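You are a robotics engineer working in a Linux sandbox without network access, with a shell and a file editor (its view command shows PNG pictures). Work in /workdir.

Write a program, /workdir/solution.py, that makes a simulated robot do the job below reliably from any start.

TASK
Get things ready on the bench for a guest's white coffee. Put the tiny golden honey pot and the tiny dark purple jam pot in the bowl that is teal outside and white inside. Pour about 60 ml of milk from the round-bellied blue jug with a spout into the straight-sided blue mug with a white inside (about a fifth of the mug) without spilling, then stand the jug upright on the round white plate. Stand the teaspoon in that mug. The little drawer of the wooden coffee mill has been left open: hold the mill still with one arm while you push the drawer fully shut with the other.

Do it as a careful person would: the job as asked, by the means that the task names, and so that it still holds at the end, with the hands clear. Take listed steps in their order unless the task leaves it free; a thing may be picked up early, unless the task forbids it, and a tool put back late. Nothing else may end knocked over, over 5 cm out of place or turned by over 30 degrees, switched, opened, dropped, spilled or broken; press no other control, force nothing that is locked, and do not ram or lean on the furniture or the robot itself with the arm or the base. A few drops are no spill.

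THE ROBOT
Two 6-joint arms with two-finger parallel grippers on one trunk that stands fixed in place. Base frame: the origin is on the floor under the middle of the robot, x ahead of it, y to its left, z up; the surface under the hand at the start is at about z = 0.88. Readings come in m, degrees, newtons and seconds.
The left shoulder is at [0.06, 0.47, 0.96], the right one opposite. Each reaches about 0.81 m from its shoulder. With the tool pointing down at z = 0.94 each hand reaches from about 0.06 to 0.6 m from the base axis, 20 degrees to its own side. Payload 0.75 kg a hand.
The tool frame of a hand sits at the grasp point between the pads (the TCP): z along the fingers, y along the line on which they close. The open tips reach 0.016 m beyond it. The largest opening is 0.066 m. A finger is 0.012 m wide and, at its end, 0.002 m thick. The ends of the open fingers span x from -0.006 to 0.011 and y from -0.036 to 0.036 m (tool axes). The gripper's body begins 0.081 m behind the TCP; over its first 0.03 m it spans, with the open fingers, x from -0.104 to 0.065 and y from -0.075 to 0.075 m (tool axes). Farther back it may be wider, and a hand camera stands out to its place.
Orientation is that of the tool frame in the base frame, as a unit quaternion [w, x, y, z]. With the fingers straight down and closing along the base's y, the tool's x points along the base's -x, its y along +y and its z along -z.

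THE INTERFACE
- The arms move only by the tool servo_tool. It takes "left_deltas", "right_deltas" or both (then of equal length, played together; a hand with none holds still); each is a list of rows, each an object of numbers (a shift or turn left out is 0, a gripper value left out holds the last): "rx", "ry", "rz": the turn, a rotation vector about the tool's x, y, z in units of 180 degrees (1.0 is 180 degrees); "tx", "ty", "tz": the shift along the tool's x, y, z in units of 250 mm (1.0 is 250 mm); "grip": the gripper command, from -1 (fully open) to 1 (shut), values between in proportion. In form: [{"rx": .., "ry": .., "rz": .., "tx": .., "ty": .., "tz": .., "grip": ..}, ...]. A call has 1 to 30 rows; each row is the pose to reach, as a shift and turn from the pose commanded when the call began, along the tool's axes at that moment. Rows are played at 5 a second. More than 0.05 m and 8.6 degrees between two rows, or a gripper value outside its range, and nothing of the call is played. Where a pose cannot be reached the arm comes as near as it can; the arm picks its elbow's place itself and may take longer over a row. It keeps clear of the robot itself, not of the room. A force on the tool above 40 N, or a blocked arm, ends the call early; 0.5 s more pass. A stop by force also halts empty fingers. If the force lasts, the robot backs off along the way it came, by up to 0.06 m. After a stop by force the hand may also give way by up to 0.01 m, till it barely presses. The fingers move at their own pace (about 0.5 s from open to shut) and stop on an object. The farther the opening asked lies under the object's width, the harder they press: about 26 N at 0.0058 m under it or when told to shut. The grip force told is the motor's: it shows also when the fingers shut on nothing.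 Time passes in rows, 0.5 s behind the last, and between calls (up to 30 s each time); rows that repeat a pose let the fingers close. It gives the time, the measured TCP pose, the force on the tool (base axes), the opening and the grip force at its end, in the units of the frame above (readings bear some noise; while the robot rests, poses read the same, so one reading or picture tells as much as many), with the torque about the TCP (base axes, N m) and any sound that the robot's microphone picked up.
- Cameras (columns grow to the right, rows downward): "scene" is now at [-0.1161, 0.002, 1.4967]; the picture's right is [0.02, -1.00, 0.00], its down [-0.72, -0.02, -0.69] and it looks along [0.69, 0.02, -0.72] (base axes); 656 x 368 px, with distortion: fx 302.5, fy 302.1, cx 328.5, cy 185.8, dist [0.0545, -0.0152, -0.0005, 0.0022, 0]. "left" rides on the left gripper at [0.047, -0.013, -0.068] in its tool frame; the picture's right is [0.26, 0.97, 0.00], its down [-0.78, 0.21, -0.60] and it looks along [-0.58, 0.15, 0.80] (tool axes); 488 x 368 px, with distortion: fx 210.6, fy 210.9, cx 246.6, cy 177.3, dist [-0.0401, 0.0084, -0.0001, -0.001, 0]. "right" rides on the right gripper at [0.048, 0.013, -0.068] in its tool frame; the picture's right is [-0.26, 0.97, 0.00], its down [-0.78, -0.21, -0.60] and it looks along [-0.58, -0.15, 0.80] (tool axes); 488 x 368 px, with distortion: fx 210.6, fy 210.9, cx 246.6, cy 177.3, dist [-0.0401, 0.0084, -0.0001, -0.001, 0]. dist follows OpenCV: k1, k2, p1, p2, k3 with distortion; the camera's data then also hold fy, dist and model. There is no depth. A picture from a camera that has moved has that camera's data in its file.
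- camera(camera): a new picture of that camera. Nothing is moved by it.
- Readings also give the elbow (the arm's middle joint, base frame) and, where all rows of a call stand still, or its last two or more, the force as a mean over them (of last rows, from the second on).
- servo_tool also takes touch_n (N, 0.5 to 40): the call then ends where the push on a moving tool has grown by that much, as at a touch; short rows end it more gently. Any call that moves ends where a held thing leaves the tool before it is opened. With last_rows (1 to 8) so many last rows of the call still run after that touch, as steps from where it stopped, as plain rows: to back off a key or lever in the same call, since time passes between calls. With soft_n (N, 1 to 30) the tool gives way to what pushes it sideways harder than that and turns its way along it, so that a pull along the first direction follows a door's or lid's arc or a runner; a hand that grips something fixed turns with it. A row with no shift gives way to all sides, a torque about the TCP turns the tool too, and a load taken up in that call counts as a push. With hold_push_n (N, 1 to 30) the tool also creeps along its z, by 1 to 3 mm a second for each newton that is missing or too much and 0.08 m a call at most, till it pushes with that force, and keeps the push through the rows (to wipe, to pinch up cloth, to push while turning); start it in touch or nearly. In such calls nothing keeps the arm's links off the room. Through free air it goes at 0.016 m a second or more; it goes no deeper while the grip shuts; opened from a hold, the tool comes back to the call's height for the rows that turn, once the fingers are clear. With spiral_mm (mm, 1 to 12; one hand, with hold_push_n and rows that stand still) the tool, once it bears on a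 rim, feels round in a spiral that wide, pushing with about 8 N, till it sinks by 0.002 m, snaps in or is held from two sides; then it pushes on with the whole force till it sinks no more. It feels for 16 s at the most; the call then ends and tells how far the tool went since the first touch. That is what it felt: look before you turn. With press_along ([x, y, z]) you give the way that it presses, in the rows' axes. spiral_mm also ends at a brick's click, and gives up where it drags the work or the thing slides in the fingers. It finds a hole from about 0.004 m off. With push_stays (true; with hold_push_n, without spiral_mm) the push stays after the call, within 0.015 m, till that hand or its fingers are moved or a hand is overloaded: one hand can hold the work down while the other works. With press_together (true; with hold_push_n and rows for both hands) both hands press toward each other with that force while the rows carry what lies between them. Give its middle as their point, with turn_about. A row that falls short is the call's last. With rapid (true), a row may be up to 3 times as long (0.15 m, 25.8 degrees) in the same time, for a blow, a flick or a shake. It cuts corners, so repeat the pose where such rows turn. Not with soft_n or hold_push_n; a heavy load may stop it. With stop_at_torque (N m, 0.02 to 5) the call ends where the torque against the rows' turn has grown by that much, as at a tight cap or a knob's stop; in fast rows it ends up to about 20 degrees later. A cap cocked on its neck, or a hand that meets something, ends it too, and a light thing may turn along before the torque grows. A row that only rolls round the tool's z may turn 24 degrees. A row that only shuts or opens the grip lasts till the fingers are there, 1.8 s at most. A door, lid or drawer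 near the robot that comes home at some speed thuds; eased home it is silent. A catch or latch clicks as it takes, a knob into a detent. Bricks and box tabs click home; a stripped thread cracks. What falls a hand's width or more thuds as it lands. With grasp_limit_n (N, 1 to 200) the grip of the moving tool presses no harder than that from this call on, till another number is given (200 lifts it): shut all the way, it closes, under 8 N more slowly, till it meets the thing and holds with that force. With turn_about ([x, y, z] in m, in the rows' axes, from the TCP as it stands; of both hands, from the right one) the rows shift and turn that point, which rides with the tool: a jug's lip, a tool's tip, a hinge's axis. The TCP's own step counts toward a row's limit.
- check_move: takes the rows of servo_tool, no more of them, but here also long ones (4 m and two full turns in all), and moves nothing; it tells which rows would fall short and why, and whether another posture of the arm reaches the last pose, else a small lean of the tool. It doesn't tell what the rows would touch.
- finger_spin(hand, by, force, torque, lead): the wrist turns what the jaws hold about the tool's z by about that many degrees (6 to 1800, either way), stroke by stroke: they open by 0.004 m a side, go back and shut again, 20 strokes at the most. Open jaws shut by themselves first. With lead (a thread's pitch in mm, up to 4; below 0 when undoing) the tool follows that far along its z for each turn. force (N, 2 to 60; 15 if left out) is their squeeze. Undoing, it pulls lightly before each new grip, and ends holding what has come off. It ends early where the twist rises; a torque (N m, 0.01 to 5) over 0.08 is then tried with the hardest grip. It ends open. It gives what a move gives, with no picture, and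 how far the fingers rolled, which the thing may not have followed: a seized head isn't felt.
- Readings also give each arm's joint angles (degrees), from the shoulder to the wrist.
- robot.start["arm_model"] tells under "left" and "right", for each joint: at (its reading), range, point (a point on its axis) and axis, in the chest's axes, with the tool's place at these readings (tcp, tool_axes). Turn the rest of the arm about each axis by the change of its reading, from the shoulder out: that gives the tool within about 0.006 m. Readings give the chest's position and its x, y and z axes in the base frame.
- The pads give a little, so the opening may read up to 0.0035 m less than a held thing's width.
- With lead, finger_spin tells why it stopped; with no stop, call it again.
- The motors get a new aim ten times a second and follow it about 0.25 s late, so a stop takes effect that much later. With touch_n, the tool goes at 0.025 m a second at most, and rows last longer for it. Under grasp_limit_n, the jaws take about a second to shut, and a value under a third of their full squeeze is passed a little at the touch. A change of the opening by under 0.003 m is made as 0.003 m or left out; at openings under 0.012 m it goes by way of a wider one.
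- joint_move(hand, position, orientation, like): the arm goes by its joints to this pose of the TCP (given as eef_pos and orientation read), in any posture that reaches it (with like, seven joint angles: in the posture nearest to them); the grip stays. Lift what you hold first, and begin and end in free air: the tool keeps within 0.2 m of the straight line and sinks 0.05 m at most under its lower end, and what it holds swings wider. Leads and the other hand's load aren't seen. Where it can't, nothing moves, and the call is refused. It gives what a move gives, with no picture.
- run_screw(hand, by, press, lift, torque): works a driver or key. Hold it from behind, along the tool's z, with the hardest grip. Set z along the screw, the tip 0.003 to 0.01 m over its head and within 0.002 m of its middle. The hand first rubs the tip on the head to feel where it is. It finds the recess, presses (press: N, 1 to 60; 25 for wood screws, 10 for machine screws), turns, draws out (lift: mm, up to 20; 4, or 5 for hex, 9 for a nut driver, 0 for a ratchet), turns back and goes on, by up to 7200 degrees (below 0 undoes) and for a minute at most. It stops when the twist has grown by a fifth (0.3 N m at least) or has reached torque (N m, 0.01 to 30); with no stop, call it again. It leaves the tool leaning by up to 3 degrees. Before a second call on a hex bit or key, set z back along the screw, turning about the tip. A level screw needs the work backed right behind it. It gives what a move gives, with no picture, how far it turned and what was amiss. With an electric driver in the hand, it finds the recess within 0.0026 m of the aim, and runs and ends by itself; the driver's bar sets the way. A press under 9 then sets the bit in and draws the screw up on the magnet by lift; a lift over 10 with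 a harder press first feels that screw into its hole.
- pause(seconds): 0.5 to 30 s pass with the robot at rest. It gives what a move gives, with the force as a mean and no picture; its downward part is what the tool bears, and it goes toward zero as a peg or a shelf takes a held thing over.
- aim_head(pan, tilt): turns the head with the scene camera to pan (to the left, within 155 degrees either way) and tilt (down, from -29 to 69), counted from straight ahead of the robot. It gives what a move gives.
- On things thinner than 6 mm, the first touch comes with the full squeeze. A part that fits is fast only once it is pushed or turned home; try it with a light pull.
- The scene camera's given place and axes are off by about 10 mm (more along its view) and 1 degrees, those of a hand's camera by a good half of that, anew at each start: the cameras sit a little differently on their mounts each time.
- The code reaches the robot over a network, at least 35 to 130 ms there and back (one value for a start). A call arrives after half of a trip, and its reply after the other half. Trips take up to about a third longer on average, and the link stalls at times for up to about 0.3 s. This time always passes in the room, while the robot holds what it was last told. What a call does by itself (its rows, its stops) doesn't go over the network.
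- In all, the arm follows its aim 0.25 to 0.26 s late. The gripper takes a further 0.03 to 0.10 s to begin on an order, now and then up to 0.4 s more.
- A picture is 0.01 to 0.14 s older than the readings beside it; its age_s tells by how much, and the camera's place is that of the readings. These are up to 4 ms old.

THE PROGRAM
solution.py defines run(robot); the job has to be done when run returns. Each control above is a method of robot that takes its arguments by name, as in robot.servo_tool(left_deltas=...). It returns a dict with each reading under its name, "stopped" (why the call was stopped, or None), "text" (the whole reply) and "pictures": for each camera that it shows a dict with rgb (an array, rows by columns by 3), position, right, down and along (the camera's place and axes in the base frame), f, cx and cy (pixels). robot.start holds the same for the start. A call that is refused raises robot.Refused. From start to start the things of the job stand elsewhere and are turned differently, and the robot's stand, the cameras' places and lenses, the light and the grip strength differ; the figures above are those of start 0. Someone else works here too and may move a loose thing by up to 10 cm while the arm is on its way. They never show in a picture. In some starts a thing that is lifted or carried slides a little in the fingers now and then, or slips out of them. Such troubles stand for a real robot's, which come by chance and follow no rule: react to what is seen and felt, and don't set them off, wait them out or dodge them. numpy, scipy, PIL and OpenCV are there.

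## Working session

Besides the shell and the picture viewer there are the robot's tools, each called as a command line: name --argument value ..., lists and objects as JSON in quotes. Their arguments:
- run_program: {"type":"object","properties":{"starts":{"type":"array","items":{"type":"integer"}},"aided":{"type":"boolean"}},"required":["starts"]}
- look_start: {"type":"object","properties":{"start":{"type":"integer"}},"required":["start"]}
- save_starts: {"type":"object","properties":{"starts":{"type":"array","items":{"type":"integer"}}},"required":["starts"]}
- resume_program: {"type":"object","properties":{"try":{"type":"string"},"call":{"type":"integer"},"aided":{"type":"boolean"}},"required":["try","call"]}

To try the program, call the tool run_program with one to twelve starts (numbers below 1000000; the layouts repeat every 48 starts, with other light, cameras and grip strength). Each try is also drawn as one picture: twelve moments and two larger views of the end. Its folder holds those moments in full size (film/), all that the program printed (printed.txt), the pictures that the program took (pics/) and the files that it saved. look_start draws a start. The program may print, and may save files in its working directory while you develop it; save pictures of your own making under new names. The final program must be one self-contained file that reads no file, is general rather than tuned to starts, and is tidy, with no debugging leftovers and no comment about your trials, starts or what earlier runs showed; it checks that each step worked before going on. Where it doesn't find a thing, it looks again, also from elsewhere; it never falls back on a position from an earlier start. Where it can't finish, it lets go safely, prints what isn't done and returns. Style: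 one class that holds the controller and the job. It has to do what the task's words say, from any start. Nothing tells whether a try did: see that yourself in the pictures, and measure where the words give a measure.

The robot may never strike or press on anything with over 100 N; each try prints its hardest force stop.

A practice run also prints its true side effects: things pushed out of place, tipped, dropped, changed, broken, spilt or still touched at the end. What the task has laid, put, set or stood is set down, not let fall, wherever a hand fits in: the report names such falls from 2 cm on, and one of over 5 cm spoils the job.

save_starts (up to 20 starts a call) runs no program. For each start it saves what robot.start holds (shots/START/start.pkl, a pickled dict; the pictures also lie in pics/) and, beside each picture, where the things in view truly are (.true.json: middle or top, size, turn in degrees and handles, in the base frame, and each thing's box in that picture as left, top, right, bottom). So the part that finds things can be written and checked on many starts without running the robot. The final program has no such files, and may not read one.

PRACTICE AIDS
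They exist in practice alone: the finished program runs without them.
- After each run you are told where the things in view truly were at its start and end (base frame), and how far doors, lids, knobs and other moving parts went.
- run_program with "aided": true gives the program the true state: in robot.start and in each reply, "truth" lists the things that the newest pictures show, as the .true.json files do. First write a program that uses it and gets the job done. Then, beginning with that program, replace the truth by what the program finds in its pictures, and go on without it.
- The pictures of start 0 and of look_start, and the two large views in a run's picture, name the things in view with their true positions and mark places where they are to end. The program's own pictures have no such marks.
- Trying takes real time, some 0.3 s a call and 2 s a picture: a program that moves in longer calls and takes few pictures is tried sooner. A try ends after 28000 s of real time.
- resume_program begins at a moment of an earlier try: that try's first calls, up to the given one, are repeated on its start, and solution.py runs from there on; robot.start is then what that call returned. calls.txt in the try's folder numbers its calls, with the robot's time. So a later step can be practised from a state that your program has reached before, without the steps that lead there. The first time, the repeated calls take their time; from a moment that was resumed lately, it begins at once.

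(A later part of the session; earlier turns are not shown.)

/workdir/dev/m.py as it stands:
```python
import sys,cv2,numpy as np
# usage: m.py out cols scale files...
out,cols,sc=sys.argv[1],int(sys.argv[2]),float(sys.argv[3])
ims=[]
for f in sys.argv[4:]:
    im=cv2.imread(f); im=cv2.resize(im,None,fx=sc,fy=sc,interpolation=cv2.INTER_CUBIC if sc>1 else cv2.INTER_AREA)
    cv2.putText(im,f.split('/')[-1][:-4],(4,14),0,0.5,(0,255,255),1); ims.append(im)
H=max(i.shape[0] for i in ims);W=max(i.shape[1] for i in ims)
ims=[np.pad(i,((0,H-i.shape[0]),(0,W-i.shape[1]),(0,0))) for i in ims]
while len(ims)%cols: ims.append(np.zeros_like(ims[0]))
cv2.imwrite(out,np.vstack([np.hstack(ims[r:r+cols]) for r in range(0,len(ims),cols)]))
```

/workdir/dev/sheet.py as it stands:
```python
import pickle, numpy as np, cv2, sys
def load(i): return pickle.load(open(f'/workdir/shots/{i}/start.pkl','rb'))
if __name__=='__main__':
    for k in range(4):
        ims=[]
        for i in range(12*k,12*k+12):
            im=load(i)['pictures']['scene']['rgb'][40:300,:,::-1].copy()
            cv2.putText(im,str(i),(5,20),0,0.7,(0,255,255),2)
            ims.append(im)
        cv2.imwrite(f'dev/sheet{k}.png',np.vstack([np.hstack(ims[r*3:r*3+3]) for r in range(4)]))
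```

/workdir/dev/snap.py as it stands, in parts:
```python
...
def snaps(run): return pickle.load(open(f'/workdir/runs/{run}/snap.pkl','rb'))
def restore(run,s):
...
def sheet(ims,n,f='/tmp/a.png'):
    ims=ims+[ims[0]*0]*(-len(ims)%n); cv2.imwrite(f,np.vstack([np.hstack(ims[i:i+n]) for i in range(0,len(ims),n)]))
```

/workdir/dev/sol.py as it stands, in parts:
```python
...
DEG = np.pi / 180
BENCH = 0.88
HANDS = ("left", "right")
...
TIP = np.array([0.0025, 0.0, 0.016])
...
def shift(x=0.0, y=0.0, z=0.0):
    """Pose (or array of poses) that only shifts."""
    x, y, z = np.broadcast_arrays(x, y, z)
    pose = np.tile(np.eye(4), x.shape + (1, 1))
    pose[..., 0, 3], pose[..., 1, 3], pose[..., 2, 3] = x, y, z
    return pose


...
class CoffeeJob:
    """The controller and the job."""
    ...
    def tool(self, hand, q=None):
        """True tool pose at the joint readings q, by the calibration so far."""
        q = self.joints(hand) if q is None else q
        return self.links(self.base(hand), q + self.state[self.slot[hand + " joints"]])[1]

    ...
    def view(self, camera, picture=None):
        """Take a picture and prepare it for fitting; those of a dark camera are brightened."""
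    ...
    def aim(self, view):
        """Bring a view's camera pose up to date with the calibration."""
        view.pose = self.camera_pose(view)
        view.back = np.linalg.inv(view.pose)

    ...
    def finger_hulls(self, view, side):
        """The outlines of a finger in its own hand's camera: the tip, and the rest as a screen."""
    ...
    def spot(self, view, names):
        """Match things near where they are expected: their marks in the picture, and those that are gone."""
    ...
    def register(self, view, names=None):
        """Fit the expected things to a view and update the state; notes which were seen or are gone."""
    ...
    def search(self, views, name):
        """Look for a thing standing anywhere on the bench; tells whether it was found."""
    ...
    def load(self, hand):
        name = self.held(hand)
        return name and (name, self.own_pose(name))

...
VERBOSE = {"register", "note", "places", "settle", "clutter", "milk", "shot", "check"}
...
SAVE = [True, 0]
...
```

run_program --starts '[278,286,287,288]'

```text
start 278: the program ran to its end; ended at 260 s after 226 calls; force stops 7, the hardest at 49 N; side effects: none; picture: runs/055_start278/film.png
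truly, at the start (base frame, m): small honey pot middle [0.372, 0.237, 0.9], turned 100.0 degrees; bowl top [0.459, 0.448, 0.887], turned -128.0 degrees; small jam pot middle [0.491, 0.173, 0.9], turned 163.0 degrees; milk jug middle [0.372, 0.065, 0.93], turned -18.0 degrees; blue mug middle [0.461, -0.13, 0.924], turned 180.0 degrees; plate top [0.424, -0.353, 0.885], turned 175.0 degrees; coffee mill middle [0.55, 0.06, 0.978], turned -90.0 degrees; coffee mill drawer middle [0.479, 0.06, 0.921], slid to 0.06 (shut 0.0, open 0.075); teaspoon middle [0.37, -0.15, 0.887], turned -90.0 degrees; mug top [0.48, -0.13, 0.886], turned 180.0 degrees; coffee mill crank middle [0.55, 0.0, 1.101], turned to 0.0 degrees (shut 0.0, open 360.0); plate middle [0.424, -0.353, 0.891], turned 175.0 degrees; teal breakfast bowl middle [0.459, 0.448, 0.911], turned -128.0 degrees; orange half middle [0.631, 0.238, 0.912], turned 8.0 degrees; orange half middle [0.629, 0.321, 0.912], turned -67.0 degrees
truly, at the end (base frame, m): small honey pot middle [0.472, 0.435, 0.907], turned 145.0 degrees; bowl top [0.458, 0.448, 0.887], turned -128.0 degrees; small jam pot middle [0.444, 0.463, 0.909], turned 58.0 degrees; milk jug middle [0.372, 0.065, 0.93], turned -18.0 degrees; blue mug middle [0.461, -0.13, 0.924], turned 180.0 degrees; plate top [0.424, -0.353, 0.885], turned 175.0 degrees; coffee mill middle [0.55, 0.06, 0.978], turned -90.0 degrees; coffee mill drawer middle [0.479, 0.06, 0.921], slid to 0.06 (shut 0.0, open 0.075); teaspoon middle [0.401, -0.097, 0.887], turned -88.0 degrees; mug top [0.48, -0.13, 0.886], turned 180.0 degrees; plate middle [0.424, -0.353, 0.891], turned 175.0 degrees; teal breakfast bowl middle [0.458, 0.448, 0.911], turned -128.0 degrees; lettuce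 leaf middle [0.629, -0.313, 0.893], turned -90.0 degrees
truly, parts that move: coffee mill drawer slides from 0 (shut) to 75 (open) mm: 60 at the start, 60 to 60 on the way, 60 at the end; coffee mill crank turns from 0 (shut) to 360 (open) degrees: 0 at the start, 0 to 0 on the way, 0 at the end
At 63 s: the handles of the jug and the drawer are hooked into each other.
At 63 s: the handles of the jug and the drawer are hooked into each other.
At 89 s: the right arm was stopped in row 1 (right hand): the force on the tool passed its limit at 40 N (the readings are from after the stop).
At 117 s: the right arm was stopped in row 1 (right hand): the force on the tool passed its limit at 48 N (the readings are from after the stop).
At 169 s: the right arm was stopped in row 1 (right hand): the force on the tool passed its limit at 42 N (the readings are from after the stop).
At 193 s: the right arm was stopped in row 1 (right hand): the force on the tool passed its limit at 49 N (the readings are from after the stop).
At 219 s: the right arm was stopped in row 1 (right hand): the force on the tool passed its limit at 44 N (the readings are from after the stop).
At 246 s: the right arm was stopped in row 1 (right hand): the force on the tool passed its limit at 41 N (the readings are from after the stop).
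At 255 s: the handles of the jug and the drawer are hooked into each other.
Not done: pour the milk; stand the jug on the plate; stand the teaspoon in the mug; shut the mill's drawer.

start 286: the program ran to its end; ended at 293 s after 226 calls; force stops 0; side effects: none; picture: runs/055_start286/film.png
truly, at the start (base frame, m): small honey pot middle [0.415, 0.132, 0.9], turned -173.0 degrees; bowl top [0.403, 0.342, 0.887], turned -153.0 degrees; small jam pot middle [0.49, 0.178, 0.9], turned -163.0 degrees; milk jug middle [0.428, -0.02, 0.93], turned 0.0 degrees; blue mug middle [0.461, -0.13, 0.924], turned 180.0 degrees; plate top [0.444, -0.392, 0.885], turned 10.0 degrees; coffee mill middle [0.55, 0.06, 0.978], turned -90.0 degrees; coffee mill drawer middle [0.479, 0.06, 0.921], slid to 0.06 (shut 0.0, open 0.075); teaspoon middle [0.37, -0.15, 0.887], turned -90.0 degrees; coffee mill crank middle [0.55, 0.0, 1.101], turned to 0.0 degrees (shut 0.0, open 360.0); teal breakfast bowl middle [0.403, 0.342, 0.911], turned -153.0 degrees; plate middle [0.444, -0.392, 0.891], turned 10.0 degrees
truly, at the end (base frame, m): small honey pot middle [0.403, 0.323, 0.908], turned -143.0 degrees; bowl top [0.403, 0.342, 0.887], turned -153.0 degrees; small jam pot middle [0.405, 0.364, 0.91], turned 45.0 degrees; milk jug middle [0.454, -0.408, 0.935], turned -59.0 degrees; blue mug middle [0.461, -0.13, 0.924], turned 180.0 degrees; plate top [0.444, -0.392, 0.885], turned 10.0 degrees; coffee mill middle [0.552, 0.06, 0.978], turned -88.0 degrees; coffee mill drawer middle [0.542, 0.06, 0.921], slid to 0.0 (shut 0.0, open 0.075); teaspoon middle [0.456, -0.127, 0.951], turned -9.0 degrees; mug top [0.48, -0.13, 0.886], turned 180.0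 degrees; teal breakfast bowl middle [0.403, 0.342, 0.911], turned -153.0 degrees; plate middle [0.444, -0.392, 0.891], turned 10.0 degrees
truly, parts that move: coffee mill drawer slides from 0 (shut) to 75 (open) mm: 60 at the start, -0 to 60 on the way, 0 at the end; coffee mill crank turns from 0 (shut) to 360 (open) degrees: 0 at the start, 0 to 0 on the way, 0 at the end
At 15 s: the honey is not where it was.
The mug holds about 57 ml of milk.
All done.

start 287: the program ran to its end; ended at 307 s after 240 calls; force stops 0; side effects: none; picture: runs/055_start287/film.png
truly, at the start (base frame, m): small honey pot middle [0.344, 0.368, 0.9], turned 88.0 degrees; bowl top [0.379, 0.491, 0.887], turned 101.0 degrees; small jam pot middle [0.433, 0.181, 0.9], turned -177.0 degrees; milk jug middle [0.428, 0.03, 0.93], turned 0.0 degrees; blue mug middle [0.466, -0.071, 0.924], turned -170.0 degrees; plate top [0.46, -0.26, 0.885], turned 0.0 degrees; coffee mill middle [0.603, 0.114, 0.978], turned -125.0 degrees; coffee mill drawer middle [0.545, 0.154, 0.921], slid to 0.06 (shut 0.0, open 0.075); teaspoon middle [0.37, -0.1, 0.887], turned -90.0 degrees; coffee mill crank middle [0.569, 0.064, 1.101], turned to 0.0 degrees (shut 0.0, open 360.0); plate middle [0.46, -0.26, 0.891], turned 0.0 degrees; teal breakfast bowl middle [0.379, 0.491, 0.911], turned 101.0 degrees; orange half middle [0.631, 0.288, 0.912], turned 8.0 degrees
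truly, at the end (base frame, m): small honey pot middle [0.366, 0.506, 0.908], turned 131.0 degrees; bowl top [0.379, 0.491, 0.887], turned 102.0 degrees; small jam pot middle [0.396, 0.476, 0.91], turned -102.0 degrees; milk jug middle [0.452, -0.241, 0.935], turned 121.0 degrees; blue mug middle [0.466, -0.071, 0.924], turned -170.0 degrees; plate top [0.46, -0.26, 0.885], turned 0.0 degrees; coffee mill middle [0.609, 0.112, 0.978], turned -126.0 degrees; coffee mill drawer middle [0.6, 0.118, 0.921], slid to 0.0 (shut 0.0, open 0.075); teaspoon middle [0.463, -0.08, 0.952], turned 13.0 degrees; mug top [0.484, -0.068, 0.886], turned -170.0 degrees; teal breakfast bowl middle [0.379, 0.491, 0.911], turned 102.0 degrees; plate middle [0.46, -0.26, 0.891], turned 0.0 degrees; coffee mill crank middle [0.574, 0.063, 1.101], turned to 0.2 degrees (shut 0.0, open 360.0); orange half middle [0.629, 0.371, 0.912], turned -67.0 degrees
truly, parts that move: coffee mill drawer slides from 0 (shut) to 75 (open) mm: 60 at the start, -0 to 60 on the way, 0 at the end; coffee mill crank turns from 0 (shut) to 360 (open) degrees: 0 at the start, 0 to 0.3 on the way, 0.2 at the end
At 35 s: the jam is not where it was.
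The mug holds about 63 ml of milk.
All done.

start 288: the program ran to its end; ended at 303 s after 257 calls; force stops 0; side effects: none; picture: runs/055_start288/film.png
truly, at the start (base frame, m): small honey pot middle [0.404, 0.206, 0.9], turned -120.0 degrees; bowl top [0.385, 0.44, 0.887], turned 82.0 degrees; small jam pot middle [0.434, 0.305, 0.9], turned -142.0 degrees; milk jug middle [0.275, 0.084, 0.93], turned 44.0 degrees; blue mug middle [0.385, -0.109, 0.924], turned -5.0 degrees; plate top [0.333, -0.389, 0.885], turned 92.0 degrees; coffee mill middle [0.553, 0.026, 0.978], turned -101.0 degrees; coffee mill drawer middle [0.484, 0.04, 0.921], slid to 0.06 (shut 0.0, open 0.075); teaspoon middle [0.27, -0.15, 0.887], turned -90.0 degrees; mug top [0.366, -0.107, 0.886], turned -5.0 degrees; coffee mill crank middle [0.541, -0.033, 1.101], turned to 0.0 degrees (shut 0.0, open 360.0); lettuce leaf middle [0.527, -0.128, 0.894], turned -92.0 degrees; lettuce leaf middle [0.528, -0.22, 0.894], turned -89.0 degrees; plate middle [0.333, -0.389, 0.891], turned 92.0 degrees; orange half middle [0.531, 0.238, 0.912], turned 8.0 degrees; tray of washed lettuce middle [0.565, -0.22, 0.892], turned -90.0 degrees
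truly, at the end (base frame, m): small honey pot middle [0.386, 0.459, 0.908], turned -92.0 degrees; bowl top [0.385, 0.44, 0.887], turned 82.0 degrees; small jam pot middle [0.383, 0.418, 0.91], turned -116.0 degrees; milk jug middle [0.324, -0.372, 0.935], turned 120.0 degrees; blue mug middle [0.385, -0.109, 0.924], turned -5.0 degrees; plate top [0.333, -0.389, 0.885], turned 92.0 degrees; coffee mill middle [0.556, 0.026, 0.978], turned -99.0 degrees; coffee mill drawer middle [0.546, 0.028, 0.921], slid to 0.0 (shut 0.0, open 0.075); teaspoon middle [0.34, -0.104, 0.953], turned -21.0 degrees; mug top [0.366, -0.107, 0.886], turned -5.0 degrees; plate middle [0.333, -0.389, 0.891], turned 92.0 degrees; teal breakfast bowl middle [0.385, 0.44, 0.911], turned 82.0 degrees; orange half middle [0.529, 0.321, 0.912], turned -67.0 degrees; orange half middle [0.53, 0.403, 0.912], turned 58.0 degrees; lettuce leaf middle [0.529, -0.313, 0.893], turned -90.0 degrees; orange half middle [0.531, 0.238, 0.912], turned 8.0 degrees
truly, parts that move: coffee mill drawer slides from 0 (shut) to 75 (open) mm: 60 at the start, -0 to 60 on the way, 0 at the end; coffee mill crank turns from 0 (shut) to 360 (open) degrees: 0 at the start, 0 to 0.1 on the way, 0.1 at the end
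The mug holds about 59 ml of milk.
All done.
```

```bash
cd /workdir; awk '/STEP stand the teaspoon/{f=1} f' runs/055_start278/log.txt | sed 's/stops so far.*//' | cut -c1-175 | head -75
```

```text
 t=62.8 STEP stand the teaspoon in the mug
  [102] t=62.8 cpu=19 scene bowl:0.78 jug:0.91 mill:0.80 mug:0.87 plate:1.00 spoon:0.73 
  [103] t=62.8 cpu=19 scene  
  [104] t=62.8 cpu=19 left bowl:0.51 drawer:0.81 jug:0.76 mill:0.79 mug:0.68 plate:1.00 
  [105] t=62.8 cpu=19 right bowl:0.71 drawer:0.92 jug:0.93 mill:0.82 mug:0.93 plate:1.00 spoon:0.87 
  [106] t=62.8 cpu=19 scene  
  [107] t=62.8 cpu=19 left bowl:0.52 drawer:0.81 jug:0.77 mill:0.78 mug:0.68 plate:1.00 
  [108] t=62.8 cpu=19 right bowl:0.69 drawer:0.92 jug:0.92 mill:0.82 mug:0.92 plate:1.00 spoon:0.89 
  [109] t=62.8 cpu=20 scene mill:0.80 
  [110] t=62.8 cpu=20 left drawer:0.81 mill:0.79 
  [111] t=62.8 cpu=20 right drawer:0.92 mill:0.82 
  places plate=[ 419. -352.]/0 bowl=[461. 451.]/0 mug=[ 477. -130.]/180 jug=[354.  72.]/-18 mill=[549.  60.]/-91 drawer=[494.  61.]/-91 honey=[475. 437.]/45 jam=[445. 467.]/-1
 t=62.8 choose spoon right 0.0345 [ 0.26  0.   -0.97] [-0.97  0.   -0.26]
      #80 servo r n=23 t=81.7 p=[0.3695, -0.0816, 0.9485] w=0.026 g=0.1 F=[-13.1, -19.7, -4.7] q=[55, 38, 56, -10, 97, 146] 
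    settle right [ 0.8  0.1 -1.8] [[0.0, 0.1, 0.0, 0.2, -0.3, 0.1], [-0.1, 0.0, 0.1, 0.0, 0.0, 0.0]]
  [112] t=81.7 cpu=21 right plate:0.60 spoon:0.75 
      #82 servo r n=2 t=82.8 p=[0.3857, -0.0597, 0.9408] w=0.026 g=0.1 F=[-15.9, -22.9, -4.5] q=[56, 46, 43, -12, 101, 143] 
    settle right [-1.5 -0.6 -1.1] [[0.0, -0.0, 0.0, 0.2, -0.4, 0.1], [-0.1, 0.0, 0.6, 0.2, 0.0, 0.1]]
      #83 servo r n=2 t=83.8 p=[0.3877, -0.066, 0.9137] w=0.026 g=0.0 F=[16.2, 25.7, 0.0] q=[56, 44, 50, -12, 95, 143] 
    settle right [-0.   1.2 -0.7] [[0.0, -0.0, -0.3, 0.2, -0.4, 0.0], [0.0, 0.3, 0.6, 0.0, 0.1, 0.1]]
  [113] t=83.8 cpu=21 right plate:0.49 spoon:0.62 
      #85 servo r n=1 t=84.8 p=[0.3926, -0.062, 0.9136] w=0.026 g=0.1 F=[-15.8, -21.6, -4.3] q=[55, 46, 48, -12, 96, 143] 
    settle right [-0.1  0.8  0. ] [[0.0, -0.2, -0.3, 0.1, -0.8, 0.0], [0.1, 0.3, 0.9, 0.0, 0.1, -0.0]]
      #86 servo r n=2 t=85.8 p=[0.3928, -0.0678, 0.8967] w=0.026 g=0.0 F=[13.0, 22.5, 5.8] q=[55, 44, 54, -12, 90, 143] 
      #87 servo r n=1 t=86.5 p=[0.3925, -0.0683, 0.8965] w=0.0251 g=0.1 F=[-5.7, -3.0, 10.2] q=[55, 44, 54, -12, 90, 143] 
      #88 servo r n=1 t=87.3 p=[0.3935, -0.0679, 0.8962] w=0.0264 g=1.8 F=[-13.5, -12.6, 15.2] q=[55, 45, 53, -12, 91, 143] 
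      #89 servo r n=1 t=88.4 p=[0.3931, -0.0677, 0.8966] w=0.0264 g=0.9 F=[-5.2, -5.7, -0.6] q=[55, 45, 54, -12, 91, 143] stopped in row 1 (right hand): the force on the tool 
      #90 joint r n=0 t=89.2 p=[0.3932, -0.0676, 0.8965] w=0.026 g=0.7 F=[11.6, 18.6, 15.3] q=[55, 44, 54, -12, 90, 143]  
 t=89.2 TROUBLE the right arm was stopped in row 1 (right hand): the force on the tool passed its limit at 40 N (the readings are from after the stop)
      #91 servo r n=1 t=90.2 p=[0.3958, -0.069, 0.8973] w=0.0456 g=0.1 F=[-9.9, -13.1, 1.4] q=[55, 45, 53, -13, 90, 143]  
      #92 servo r n=6 t=92.0 p=[0.394, -0.0526, 0.9407] w=0.0462 g=0.1 F=[-15.6, -24.5, -4.8] q=[56, 52, 31, -14, 108, 142]  
      #93 servo r n=22 t=97.0 p=[0.2808, -0.3529, 1.158] w=0.0462 g=0.1 F=[3.3, 3.0, -7.4] q=[20, -27, 99, 10, 94, -37]  
    settle right [ 4.5 -1.1 -6.2] [[0.0, -2.0, -0.2, -0.2, 0.0, 0.2], [0.2, 0.1, -0.3, 0.6, -0.3, 0.1]]
      #94 servo r n=1 t=98.0 p=[0.2807, -0.3531, 1.1593] w=0.066 g=0.1 F=[3.0, 3.5, -4.2] q=[20, -27, 99, 10, 94, -38]  
  [114] t=98.0 cpu=21 scene bowl:0.75 jug:0.91 mill:0.80 mug:0.87 plate:1.00 GONE spoon
  [115] t=98.0 cpu=21 scene  
  [116] t=98.0 cpu=21 left bowl:0.50 drawer:0.87 jug:0.74 mill:0.78 mug:0.72 plate:1.00 
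  [117] t=98.0 cpu=22 right bowl:0.75 drawer:0.86 jug:0.83 mill:0.83 mug:0.94 plate:1.00 
  [118] t=98.0 cpu=23 scene spoon:0.62 
  [119] t=98.0 cpu=23 left bowl:0.50 drawer:0.87 jug:0.75 mill:0.78 mug:0.71 plate:1.00 
  [120] t=98.0 cpu=23 right bowl:0.75 drawer:0.86 jug:0.83 mill:0.81 mug:0.93 plate:1.00 spoon:0.65 
  [121] t=98.0 cpu=24 scene mill:0.80 
  [122] t=98.0 cpu=24 left drawer:0.60 mill:0.78 
  [123] t=98.0 cpu=24 right drawer:0.93 mill:0.81 
  places plate=[ 419. -354.]/0 bowl=[461. 450.]/0 mug=[ 477. -131.]/180 jug=[354.  71.]/-17 mill=[549.  59.]/-91 drawer=[489.  60.]/-91 honey=[474. 436.]/45 jam=[444. 466.]/-1
 t=98.0 choose spoon right 0.0347 [ 0.  0. -1.] [-1.  0. -0.]
      #98 servo r n=22 t=106.6 p=[0.3864, -0.0456, 0.9269] w=0.026 g=0.1 F=[-13.6, -19.1, -3.4] q=[53, 40, 55, -2, 85, 139]  
      #99 servo r n=2 t=107.6 p=[0.3894, -0.0462, 0.9528] w=0.026 g=0.1 F=[6.0, 7.4, -4.8] q=[53, 38, 54, -3, 86, 140]  
    settle right [ 0.2 -0.5  3.2] [[0.3, -0.5, -0.2, 0.1, -0.1, 0.3], [0.2, -0.1, -0.1, -0.0, -0.3, 0.1]]
  [124] t=107.6 cpu=25 right plate:0.63 spoon:0.77 
      #101 servo r n=1 t=108.5 p=[0.392, -0.0577, 0.9503] w=0.026 g=0.1 F=[16.3, 21.8, 1.8] q=[52, 36, 57, -2, 86, 139]  
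      #102 servo r n=1 t=109.4 p=[0.3914, -0.0579, 0.9519] w=0.026 g=0.0 F=[4.0, 3.7, -6.1] q=[52, 36, 57, -3, 85, 139]  
    settle right [ 0.3 -2.  -0.8] [[0.2, -0.5, 0.1, 0.2, -0.1, 0.3], [-0.1, 0.1, -0.1, -0.2, 0.1, -0.0]]
      #103 servo r n=3 t=110.5 p=[0.3913, -0.0561, 0.9093] w=0.026 g=0.0 F=[1.3, 1.8, 5.2] q=[52, 38, 62, -3, 79, 139]  
      #104 servo r n=1 t=111.3 p=[0.3904, -0.0562, 0.911] w=0.026 g=0.0 F=[15.3, 19.3, 0.2] q=[52, 37, 63, -3, 78, 139]  
      #105 servo r n=1 t=112.3 p=[0.39, -0.0561, 0.9169] w=0.026 g=0.0 F=[1.2, 1.9, -8.4] q=[52, 36, 63, -3, 78, 139]  
      #106 servo r n=1 t=113.1 p=[0.3909, -0.0553, 0.9182] w=0.026 g=0.0 F=[-4.5, -4.7, 3.1] q=[52, 37, 62, -3, 79, 139]  
    settle right [0.3 1.2 4.8] [[0.2, 0.1, -0.4, 0.3, 0.5, 0.1], [-0.1, -0.2, -0.7, -0.2, 0.2, -0.3]]
  [125] t=113.1 cpu=25 right plate:0.52 spoon:0.77 
      #108 servo r n=2 t=114.3 p=[0.3925, -0.0566, 0.8959] w=0.027 g=2.7 F=[2.9, 6.3, 24.2] q=[52, 37, 66, -2, 75, 139]  
      #109 servo r n=1 t=115.1 p=[0.3928, -0.0565, 0.8958] w=0.0273 g=4.9 F=[2.8, 3.6, 36.5] q=[52, 37, 66, -2, 74, 139]  
      #110 servo r n=1 t=116.1 p=[0.392, -0.0568, 0.8962] w=0.0267 g=2.3 F=[-1.9, -1.1, 2.1] q=[52, 37, 66, -2, 74, 139] stopped in row 1 (right hand): the force on the tool p
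      #111 joint r n=0 t=116.9 p=[0.3922, -0.0566, 0.8961] w=0.0267 g=1.7 F=[5.3, 6.6, 16.1] q=[52, 37, 66, -2, 74, 139]  
 t=116.9 TROUBLE the right arm was stopped in row 1 (right hand): the force on the tool passed its limit at 48 N (the readings are from after the stop)
      #112 servo r n=1 t=117.9 p=[0.3981, -0.0567, 0.897] w=0.0459 g=0.1 F=[11.4, 12.2, 12.6] q=[52, 37, 67, -3, 72, 140]  
      #113 servo r n=7 t=119.9 p=[0.3967, -0.059, 0.9634] w=0.0465 g=0.0 F=[0.4, 0.5, -7.0] q=[52, 34, 58, -3, 84, 141]  
      #114 servo r n=22 t=124.9 p=[0.2769, -0.3517, 1.1571] w=0.0465 g=0.0 F=[8.2, 4.9, 6.9] q=[21, -28, 100, 9, 94, -37]  
    settle right [-0.6 -0.1 -6.6] [[0.2, -2.4, 0.1, 0.0, 0.0, -1.1], [0.2, -0.3, -0.7, -0.2, 1.5, 0.4]]
      #115 servo r n=1 t=125.9 p=[0.2765, -0.3528, 1.1566] w=0.0654 g=0.1 F=[10.6, 2.2, 7.8] q=[21, -28, 100, 10, 94, -38]  
  [126] t=125.9 cpu=25 scene bowl:0.74 jug:0.91 mill:0.80 mug:0.87 plate:1.00 spoon:0.55 
  [127] t=125.9 cpu=25 scene  
  [128] t=125.9 cpu=25 left bowl:0.51 drawer:0.81 jug:0.76 mill:0.77 mug:0.73 plate:1.00 
  [129] t=125.9 cpu=25 right bowl:0.81 drawer:1.00 jug:0.85 mill:0.82 mug:0.90 plate:1.00 spoon:0.46 
  [130] t=125.9 cpu=25 scene  
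  [131] t=125.9 cpu=25 left bowl:0.52 drawer:0.81 jug:0.76 mill:0.77 mug:0.73 plate:1.00 
```

```bash
cd /workdir/dev; cat snap.py; cat > t_tip.py <<'EOF'
from snap import *
import re
for run in sys.argv[1:]:
    try: S=snaps(run); C=pickle.load(open(f'/workdir/runs/{run}/calls.pkl','rb')) if False else None
    except Exception as e: continue
    L=open(f'/workdir/runs/{run}/log.txt').read().splitlines()
    k=[i for i,l in enumerate(L) if 'gripped spoon' in l or ('TROUBLE' in l and 'stopped' in l and run.endswith('278'))]
    for i in k:
        calls=[l for l in L[max(i-14,0):i] if l.strip().startswith('#') and 'joint' not in l][-4:]
        t=float(re.search(r't=([\d.]+)',calls[-1]).group(1))
        s=[s for s in S if s['now']['time']<t][-1]
        hand={'l':'left','r':'right'}[calls[-1].split()[2]]
        J=CoffeeJob(Record(start=s['now'])); J.state=s['state']
        off=(J.tool(hand)@shift(*TIP))[2,3]-s['now'][hand+'_eef_pos'][2]
        out=[]
        for l in calls:
            p=eval(re.search(r'p=(\[.*?\])',l).group(1)); F=eval(re.search(r'F=(\[.*?\])',l).group(1))
            out.append(f"{(p[2]+off-BENCH)*1e3:5.1f}/{F[2]:5.1f}")
        print(run[-3:],hand[0],' '.join(out),'|F|=%.0f'%np.linalg.norm(F),'STOP' if 'stopped' in calls[-1] else 'w=%.1f'%(float(L[i].split()[3])*1e3), 'unc' if False else '')
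EOF
python3 t_tip.py $(cd ../runs; ls -d 051* 052* 053* 055*) 2>&1
```

```text
# exact replay of a recorded register call: J,view,names = restore(run, snap)
import sol,pickle,glob,os,sys,re
from sol import *
sol.SAVE[0]=False; sol.VERBOSE.clear()
import json
IDX={}
def snaps(run): return pickle.load(open(f'/workdir/runs/{run}/snap.pkl','rb'))
def restore(run,s):
    J=CoffeeJob(Record(start=s['now'])); J.uncalibrated=set(); J.bench_colour=dict(s['bench']); J.gain=dict(s.get('gain',dict(scene=1,left=1,right=1)))
    if run not in IDX: IDX[run]=[(f,json.load(open(f))) for f in sorted(glob.glob(f'/workdir/runs/{run}/pics/*.json'))]
    L=s['lens']; same=[(f,j) for f,j in IDX[run] if s['camera'] in f and np.allclose(j['position'],L['position'],atol=1e-4) and np.allclose(j['along'],L['along'],atol=1e-3) and j.get('age_s')==L.get('age_s')]
    fs=[min(same,key=lambda a:abs(int(os.path.basename(a[0]).split('_')[0])-1.15*s['n']))[0][:-4]+'png']
    p=dict(s['lens'],rgb=np.ascontiguousarray(cv2.imread(fs[-1])[:,:,::-1]))
    v=J.view(s['camera'],p); v.given=s['given']
    J.state=s['state'].copy(); J.covariance=s['covariance'].astype(float)
    for n,(pose,h) in s['things'].items(): J.things[n].pose,J.things[n].holder=pose,h
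    J.aim(v); v.seen={}
    return J,v,s['names']
def crop(J,v,name,S=300,z=2.,pt=None,key=None):
    c=J.project(v,(J.pose(name)[:3,3] if pt is None else pt)[None])[0]; M=np.c_[np.eye(2)*z,S/2-c*z]
    src=v.lens['rgb'][:,:,::-1] if key is None else cv2.cvtColor(np.uint8(v.maps[key]*255*~J.screen(v)),cv2.COLOR_GRAY2BGR)
    im=cv2.warpAffine(src,M,(S,S),flags=cv2.INTER_CUBIC)
    for h in J.hulls(v,name,J.pose(name)): cv2.polylines(im,[np.int32((h.pixels-c)*z+S/2)],True,(0,255,0) if name in v.seen else (0,0,255),1)
    return im
def sheet(ims,n,f='/tmp/a.png'):
    ims=ims+[ims[0]*0]*(-len(ims)%n); cv2.imwrite(f,np.vstack([np.hstack(ims[i:i+n]) for i in range(0,len(ims),n)]))
238 l  27.6/  0.2  26.3/ -0.8   3.0/  0.7   2.7/ -0.3 |F|=20 w=7.4 
239 l  27.5/  1.3  26.5/ -0.2   4.1/  2.4   3.9/  0.4 |F|=18 w=7.3 
240 l  50.7/  0.3  25.8/  0.8   2.8/  1.7   3.4/  2.8 |F|=3 w=7.6 
241 l   3.3/  5.1   3.4/ -4.5   3.5/ -3.1   3.4/  0.3 |F|=8 w=7.6 
242 r   4.4/  4.2   4.3/  8.4   4.3/ 12.3   4.0/ 10.9 |F|=12 w=7.3 
243 l  28.7/ -0.3   3.3/  1.3   2.0/  3.6   2.3/  3.3 |F|=8 w=7.4 
244 r  28.6/ -1.6   3.1/  0.8   3.3/ -0.1   3.2/  0.3 |F|=20 w=7.2 
246 r  25.9/ -1.7   4.8/  5.0   1.7/  7.8   1.7/  6.0 |F|=10 w=7.0 
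247 r  31.2/  2.1   3.3/  0.6   0.2/  0.0   0.2/  0.6 |F|=25 w=7.1 
248 l   4.3/ -1.9   3.8/ -1.4   3.5/ -1.2   3.4/ -0.7 |F|=23 w=7.4 
249 r  31.8/ -8.7  30.4/ -0.4   3.0/ -1.9   3.1/ -0.7 |F|=8 w=7.4 
250 l   5.2/  8.0   4.9/  0.6   5.3/  2.9   5.4/  2.4 |F|=12 w=7.8 
251 l  28.9/ -6.9   2.9/  0.9   3.0/ -0.7   3.0/  0.8 |F|=16 w=7.4 
252 l   4.1/ 10.7   4.1/  8.2   4.1/  6.0   4.1/  8.6 |F|=15 w=7.3 
253 r   3.9/ -3.4   5.0/  0.2   4.0/  3.9   3.8/  4.0 |F|=11 w=8.1 
254 r   4.9/  4.0   4.6/  5.7   4.6/  9.4   4.8/ 10.6 |F|=15 w=7.2 
255 r   4.9/ 11.1   4.8/ 13.4   4.7/ 16.7   4.8/ 16.8 |F|=18 w=7.6 
256 l   3.2/  2.3   3.5/  5.8   3.0/ -4.2   3.1/  0.1 |F|=12 w=7.3 
257 r  35.5/ -8.5  30.5/  5.9   0.4/  6.0   0.2/ 10.2 |F|=14 w=7.7 
258 l  52.5/ -0.2  26.5/  1.0   2.6/  1.7   2.6/  0.7 |F|=21 w=7.7 
259 r   3.4/ -1.8   3.9/  1.8   3.9/  2.6   3.6/  2.3 |F|=15 w=7.5 
260 l  59.6/ -3.3  29.3/ -0.9   2.4/  0.3   2.3/ -0.6 |F|=23 w=7.3 
261 l  57.0/ -1.9  27.5/ -0.4   2.4/  0.5   2.2/ -0.3 |F|=22 w=7.2 
262 r   5.4/  6.9   3.2/  9.9   3.1/ 15.3   3.2/  7.3 |F|=8 w=7.3 
263 l   3.7/  0.6   4.3/  5.9   3.5/ -5.4   3.5/  0.3 |F|=24 w=7.3 
264 l  29.2/  2.1   3.5/  5.5   1.3/ -1.3   1.5/  0.5 |F|=26 w=7.3 
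265 l   2.2/ -5.4   5.0/  0.8   3.3/  3.9   2.8/  3.5 |F|=8 w=7.5 
266 r  26.0/ -1.8   5.2/ -1.0   3.9/  4.3   3.4/  4.4 |F|=6 w=7.3 
267 l  55.6/ -0.8  26.2/ -0.2   3.4/  1.9   3.7/  2.8 |F|=14 w=7.2 
268 l  26.9/ -4.2   3.3/  1.1   3.3/  4.5   3.5/  0.8 |F|=18 w=7.6 
269 l   3.8/  2.7   4.0/  4.4   3.6/  2.6   3.6/  3.8 |F|=11 w=7.8 
270 r  27.6/  3.3   5.0/ -2.3   4.1/  0.4   4.2/  0.9 |F|=11 w=7.3 
271 l  49.0/ -1.7  27.0/  1.2   2.7/  2.7   3.1/  1.1 |F|=18 w=7.8 
272 r  66.7/  4.7  31.7/  7.2   2.5/ 12.1   2.5/  7.9 |F|=11 w=7.6 
273 r  30.5/  4.1   3.7/ -1.7   3.7/  0.5   3.8/  0.7 |F|=21 w=7.1 
278 r  13.0/  5.8  12.8/ 10.2  12.5/ 15.2  12.9/ -0.6 |F|=8 STOP 
278 r  35.3/  3.1  13.0/ 24.2  12.9/ 36.5  13.3/  2.1 |F|=3 STOP 
278 r  31.0/ -1.1  14.9/ 23.9  14.7/ 37.0  15.2/  1.4 |F|=5 STOP 
278 r  70.3/ -1.3  30.8/  5.4  15.8/ 24.6  16.1/  0.7 |F|=4 STOP 
278 r  29.9/ -8.8  17.3/ 25.6  17.2/ 37.4  17.5/  3.5 |F|=4 STOP 
278 r  64.5/ -5.0  30.9/  5.5  16.9/ 25.5  17.2/  1.2 |F|=5 STOP 
278 r  33.7/ -1.4  16.5/ 25.2  16.3/ 36.1  16.9/  2.0 |F|=3 STOP 
286 l  27.6/ -2.1   2.5/ -0.5   2.5/ -2.2   2.4/  0.2 |F|=30 w=7.3 
287 l   3.1/  4.6   3.5/ -4.0   3.3/ -2.0   3.3/  0.1 |F|=21 w=8.1 
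288 l   4.6/  5.0   3.8/ -5.6   3.8/ -6.2   4.1/ -0.6 |F|=20 w=8.0 
```

```bash
cd /workdir; head -12 runs/055_start278/log.txt | cut -c1-160; cd dev; ls ../runs/055_start278 | grep -v ov_ ; python3 m.py v.png 2 0.7 ../runs/055_start278/ov_002_right.jpg ../runs/055_start278/ov_112_right.jpg ../runs/055_start278/ov_113_right.jpg ../runs/055_start278/ov_125_right.jpg
```

```text
  [1] t=0.0 cpu=1 left fingers:0.97 
  [2] t=0.0 cpu=1 right fingers:0.91 
      #1 joint l n=0 t=2.1 p=[0.273, 0.359, 1.1663] w=0.066 g=0.0 F=[7.8, -3.1, 10.5] q=[17, -27, 97, 12, 98, -41] 
      #2 joint r n=0 t=4.2 p=[0.2733, -0.3594, 1.1649] w=0.066 g=0.0 F=[8.6, 4.0, 8.3] q=[17, -27, 97, 12, 98, -41] 
 t=4.2 STEP put the honey pot in the bowl
      #3 aim_h r n=0 t=5.4 p=[0.2731, -0.3596, 1.1646] w=0.066 g=0.0 F=[8.8, 3.4, 8.6] q=[17, -27, 98, 12, 98, -41] 
  [3] t=5.4 cpu=1 scene  
  [4] t=5.4 cpu=2 scene bowl:0.74 jug:0.97 mill:0.83 mug:0.72 plate:1.00 
  [5] t=5.4 cpu=3 left bowl:0.52 drawer:0.87 jug:0.83 mill:0.76 mug:0.46 plate:1.00 
  [6] t=5.4 cpu=3 right bowl:0.71 drawer:0.85 jug:0.85 mill:0.84 mug:0.59 plate:1.00 
  [7] t=5.4 cpu=3 scene mug:0.87 
  [8] t=5.4 cpu=3 left mug:0.73 
calls.txt
clutter.png
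film
film.png
log.txt
pics
printed.txt
rec.pkl
snap.pkl
solution.py
```

View /workdir/dev/v.png

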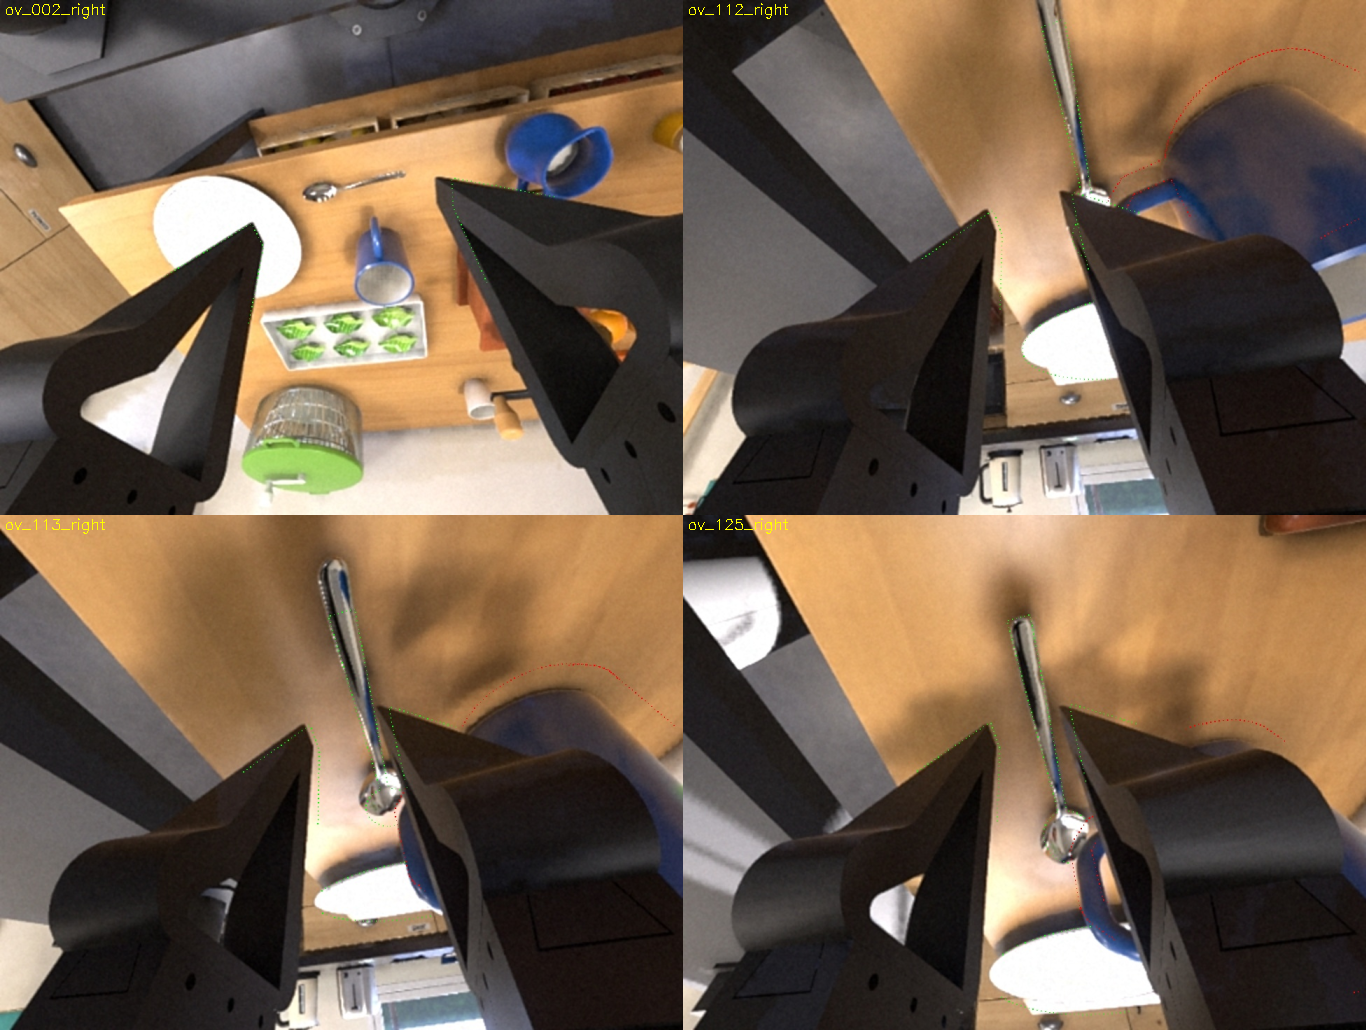

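```bash
cd /workdir/dev; cat > t_fing.py <<'EOF'
from snap import *
run=sys.argv[1]; S=snaps(run); ims=[]
for s,s2 in zip(S[:2],S[1:3]):
    J,v,names=restore(run,s); print(s['camera'],J.gain,'state after',(s2['state'][J.slot[s['camera']]]*np.r_[[1e3]*3,[1/DEG]*3]).round(1),'end',(S[-1]['state'][J.slot[s['camera']]]*np.r_[[1e3]*3,[1/DEG]*3]).round(1))
    def draw(src):
        c=np.array([246,200]); z=2.6; M=np.c_[np.eye(2)*z,np.array([320,260])-c*z]
        im=cv2.warpAffine(src,M,(640,520),flags=cv2.INTER_CUBIC)
        for st,col in ((s['state'],(0,0,255)),(s2['state'],(0,255,0))):
            J.state=st.copy(); J.aim(v)
            for h in J.finger_hulls(v,1)[:1]+J.finger_hulls(v,-1)[:1]: cv2.polylines(im,[np.int32((h.pixels-c)*z+(320,260))],True,col,1)
        return im
    rgb=np.uint8(255*(v.lens['rgb'][:,:,::-1]/255.)**0.5)
    ims+=[draw(rgb),draw(cv2.cvtColor(np.uint8(v.maps['dark']*255),cv2.COLOR_GRAY2BGR))]
    J.state=s['state'].copy(); J.aim(v); sol.VERBOSE.add('spot'); J.spot(v,['fingers']); sol.VERBOSE.clear()
sheet(ims,2,'v.png')
EOF
python3 t_fing.py 055_start278; cat t_f.py | head -30; ls ../shots | wc -l
```

```text
left {'left': 1.0} state after [-3.2 -2.3  9.1  0.1 -0.2 -0.6] end [-3.7 -2.1  8.1  0.1 -0.2 -1. ]
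    spot left fingers [17.  6.] 0.93 1.0 41
    spot left fingers [2. 0.] 0.86 1.0 47
right {'left': 1.0, 'right': 1.0} state after [-1.9 -0.9 -2.4 -0.1  0.2 -0.6] end [-1.1  0.8 -3.4  0.9 -0.2 -0.8]
    spot right fingers [-2.  7.] 0.61 1.0 48
    spot right fingers [4. 4.] 0.93 1.0 41
import pickle,sol
from sol import *
from sheet import load
J=CoffeeJob(Record(start=load(0)))
def jac(h,q):
    T=J.read_tool(h,q); M=[]
    for i in range(6):
        d=J.read_tool(h,q+np.eye(6)[i]*1e-6); w=d[:3,:3]@T[:3,:3].T; M.append(np.r_[(d-T)[:3,3],w[2,1],w[0,2],w[1,0]]/1e-6)
    return np.array(M).T
if __name__=='__main__':
  R=[]
  for s in (13,37):
    log,shots=pickle.load(open(f'../runs/006_start{s}/log.pkl','rb'))
    for h,r,dq,cam in [s for s in shots if s[1]]:
        for h in HANDS:
            q=np.delete(r[h+'_joint angles'],2)*DEG*SENSE[h]; W=np.r_[r[h+'_ft_force'],r[h+'_wrist_torque']]
            R.append(np.r_[q/DEG,np.linalg.norm(W[:3]),jac(h,q).T@W])
  R=np.array(R); print(len(R)); print(np.percentile(np.abs(R[:,7:]),[50,75,90,99],axis=0).round(2))
  R=R[np.argsort(-R[:,6])]; _,i=np.unique(R[:,:6].round(),axis=0,return_index=True); print(R[sorted(i)][:14].round(1))
  print(R[np.argsort(R[:,2])][::3][:14].round(1))
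160
```

View /workdir/dev/v.png

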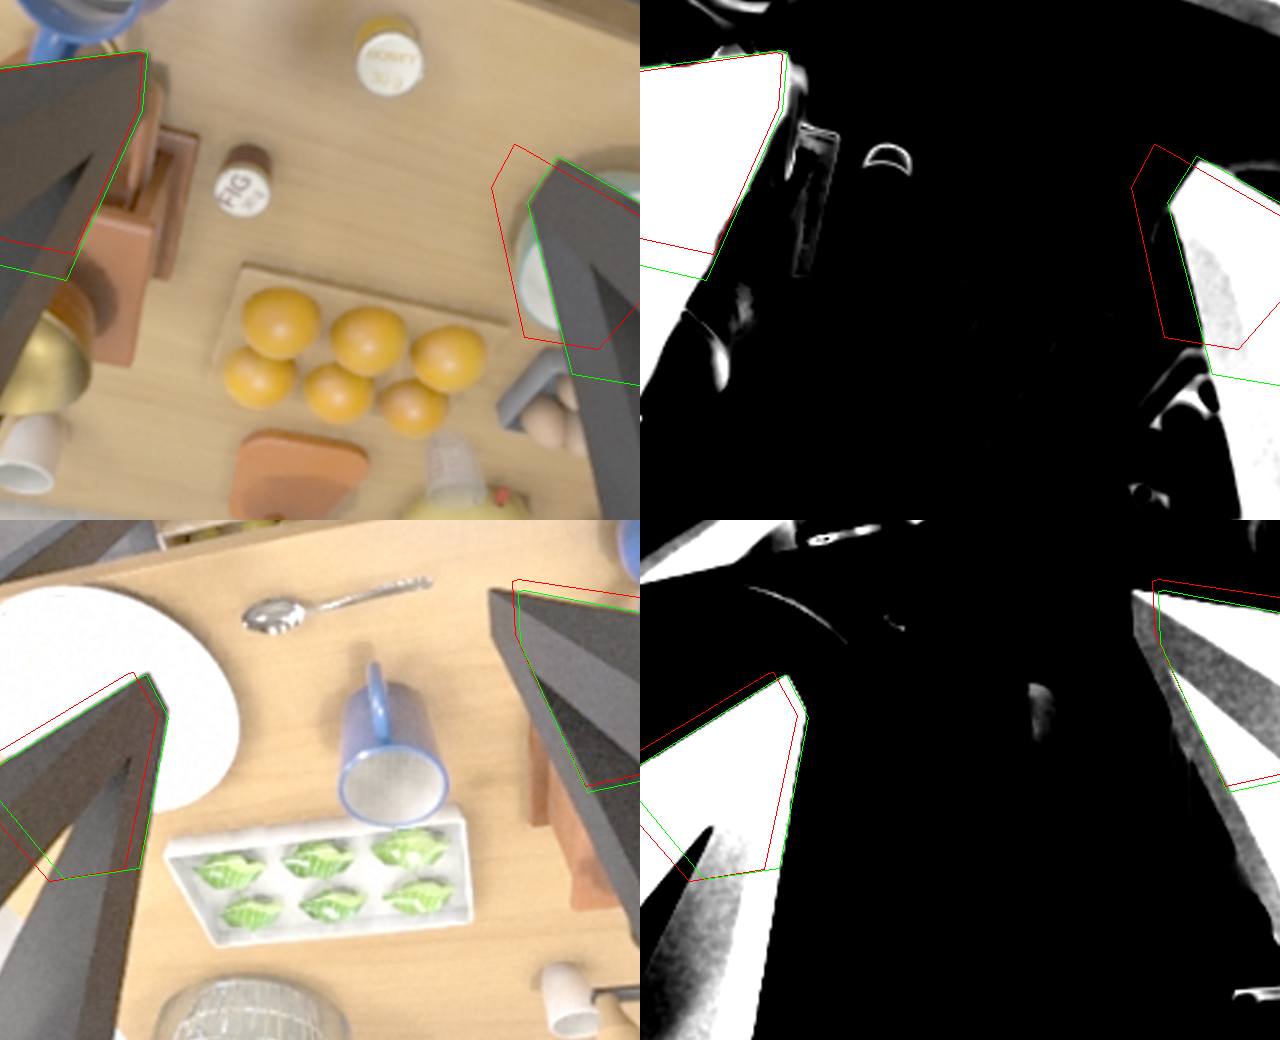

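```bash
cd /workdir; cd dev; cat sheet.py | head -12; cat ../runs/053_start268/pics/000_right.json; cat > t_fing2.py <<'EOF'
# finger calibration on all start pictures -> pickle of results
import sol,sys,pickle,glob,os,json
from sol import *
sol.SAVE[0]=False; sol.VERBOSE.clear()
def starts():
    for d in sorted(glob.glob('/workdir/shots/*'),key=lambda d:int(d.split('/')[-1])):
        yield d.split('/')[-1],pickle.load(open(d+'/start.pkl','rb'))
    done=set()
    for f in sorted(glob.glob('/workdir/runs/0[45]*/snap.pkl')):
        d=os.path.dirname(f); n=d.split('start')[1]
        if int(n)<60 or n in done: continue
        s=pickle.load(open(f,'rb'))[0]
        if s['now']['time']>0: continue
        done.add(n); st=dict(s['now']); st['pictures']={}
        for h in HANDS:
            p=json.load(open(f'{d}/pics/000_{h}.json')); p['rgb']=np.ascontiguousarray(cv2.imread(f'{d}/pics/000_{h}.png')[:,:,::-1]); st['pictures'][h]=p
        yield n,st
def cal(st,h):
    J=CoffeeJob(Record(start=st)); J.uncalibrated=set(); v=J.view(h,st['pictures'][h]); marks,_=J.spot(v,['fingers'])
    J.register(v,['fingers'])
    return J,v,[m.score for m in marks]
if __name__=='__main__':
    R={}
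    for n,st in starts():
        for h in HANDS:
            J,v,sc=cal(st,h)
            R[n,h]=dict(state=J.state[J.slot[h]]*np.r_[[1e3]*3,[1/DEG]*3],seen=v.seen.get('fingers',0),scores=sc,px=[x.pixels for x in J.finger_hulls(v,1)[:1]+J.finger_hulls(v,-1)[:1]])
    pickle.dump(R,open(sys.argv[1],'wb'))
    print(len(R),'seen',np.percentile([r['seen'] for r in R.values()],[0,1,2,5,10,25,50]).round(2),'min score',np.percentile([min(r['scores']+[1]*(len(r['scores'])>1)+[0]*(len(r['scores'])<2)) for r in R.values()],[0,1,2,5,10,25,50]).round(2))
EOF
export OMP_NUM_THREADS=1; time python3 t_fing2.py fing_old.pkl
```

```text
import pickle, numpy as np, cv2, sys
def load(i): return pickle.load(open(f'/workdir/shots/{i}/start.pkl','rb'))
if __name__=='__main__':
    for k in range(4):
        ims=[]
        for i in range(12*k,12*k+12):
            im=load(i)['pictures']['scene']['rgb'][40:300,:,::-1].copy()
            cv2.putText(im,str(i),(5,20),0,0.7,(0,255,255),2)
            ims.append(im)
        cv2.imwrite(f'dev/sheet{k}.png',np.vstack([np.hstack(ims[r*3:r*3+3]) for r in range(4)]))
{"position": [0.2158, -0.109, 1.2417], "right": [0.2545, 0.967, -0.0128], "down": [0.7805, -0.1976, 0.5932], "along": [0.571, -0.161, -0.805], "f": 210.6, "cx": 246.6, "cy": 177.3, "fy": 210.9, "dist": [-0.0401, 0.0084, -0.0001, -0.001, 0], "model": "radial", "age_s": 0.033}458 seen [0.3  0.85 0.9  0.91 0.95 0.97 0.99] min score [0.   0.5  0.55 0.57 0.61 0.67 0.78]
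real	0m39.945s
user	0m37.277s
sys	0m1.757s
```

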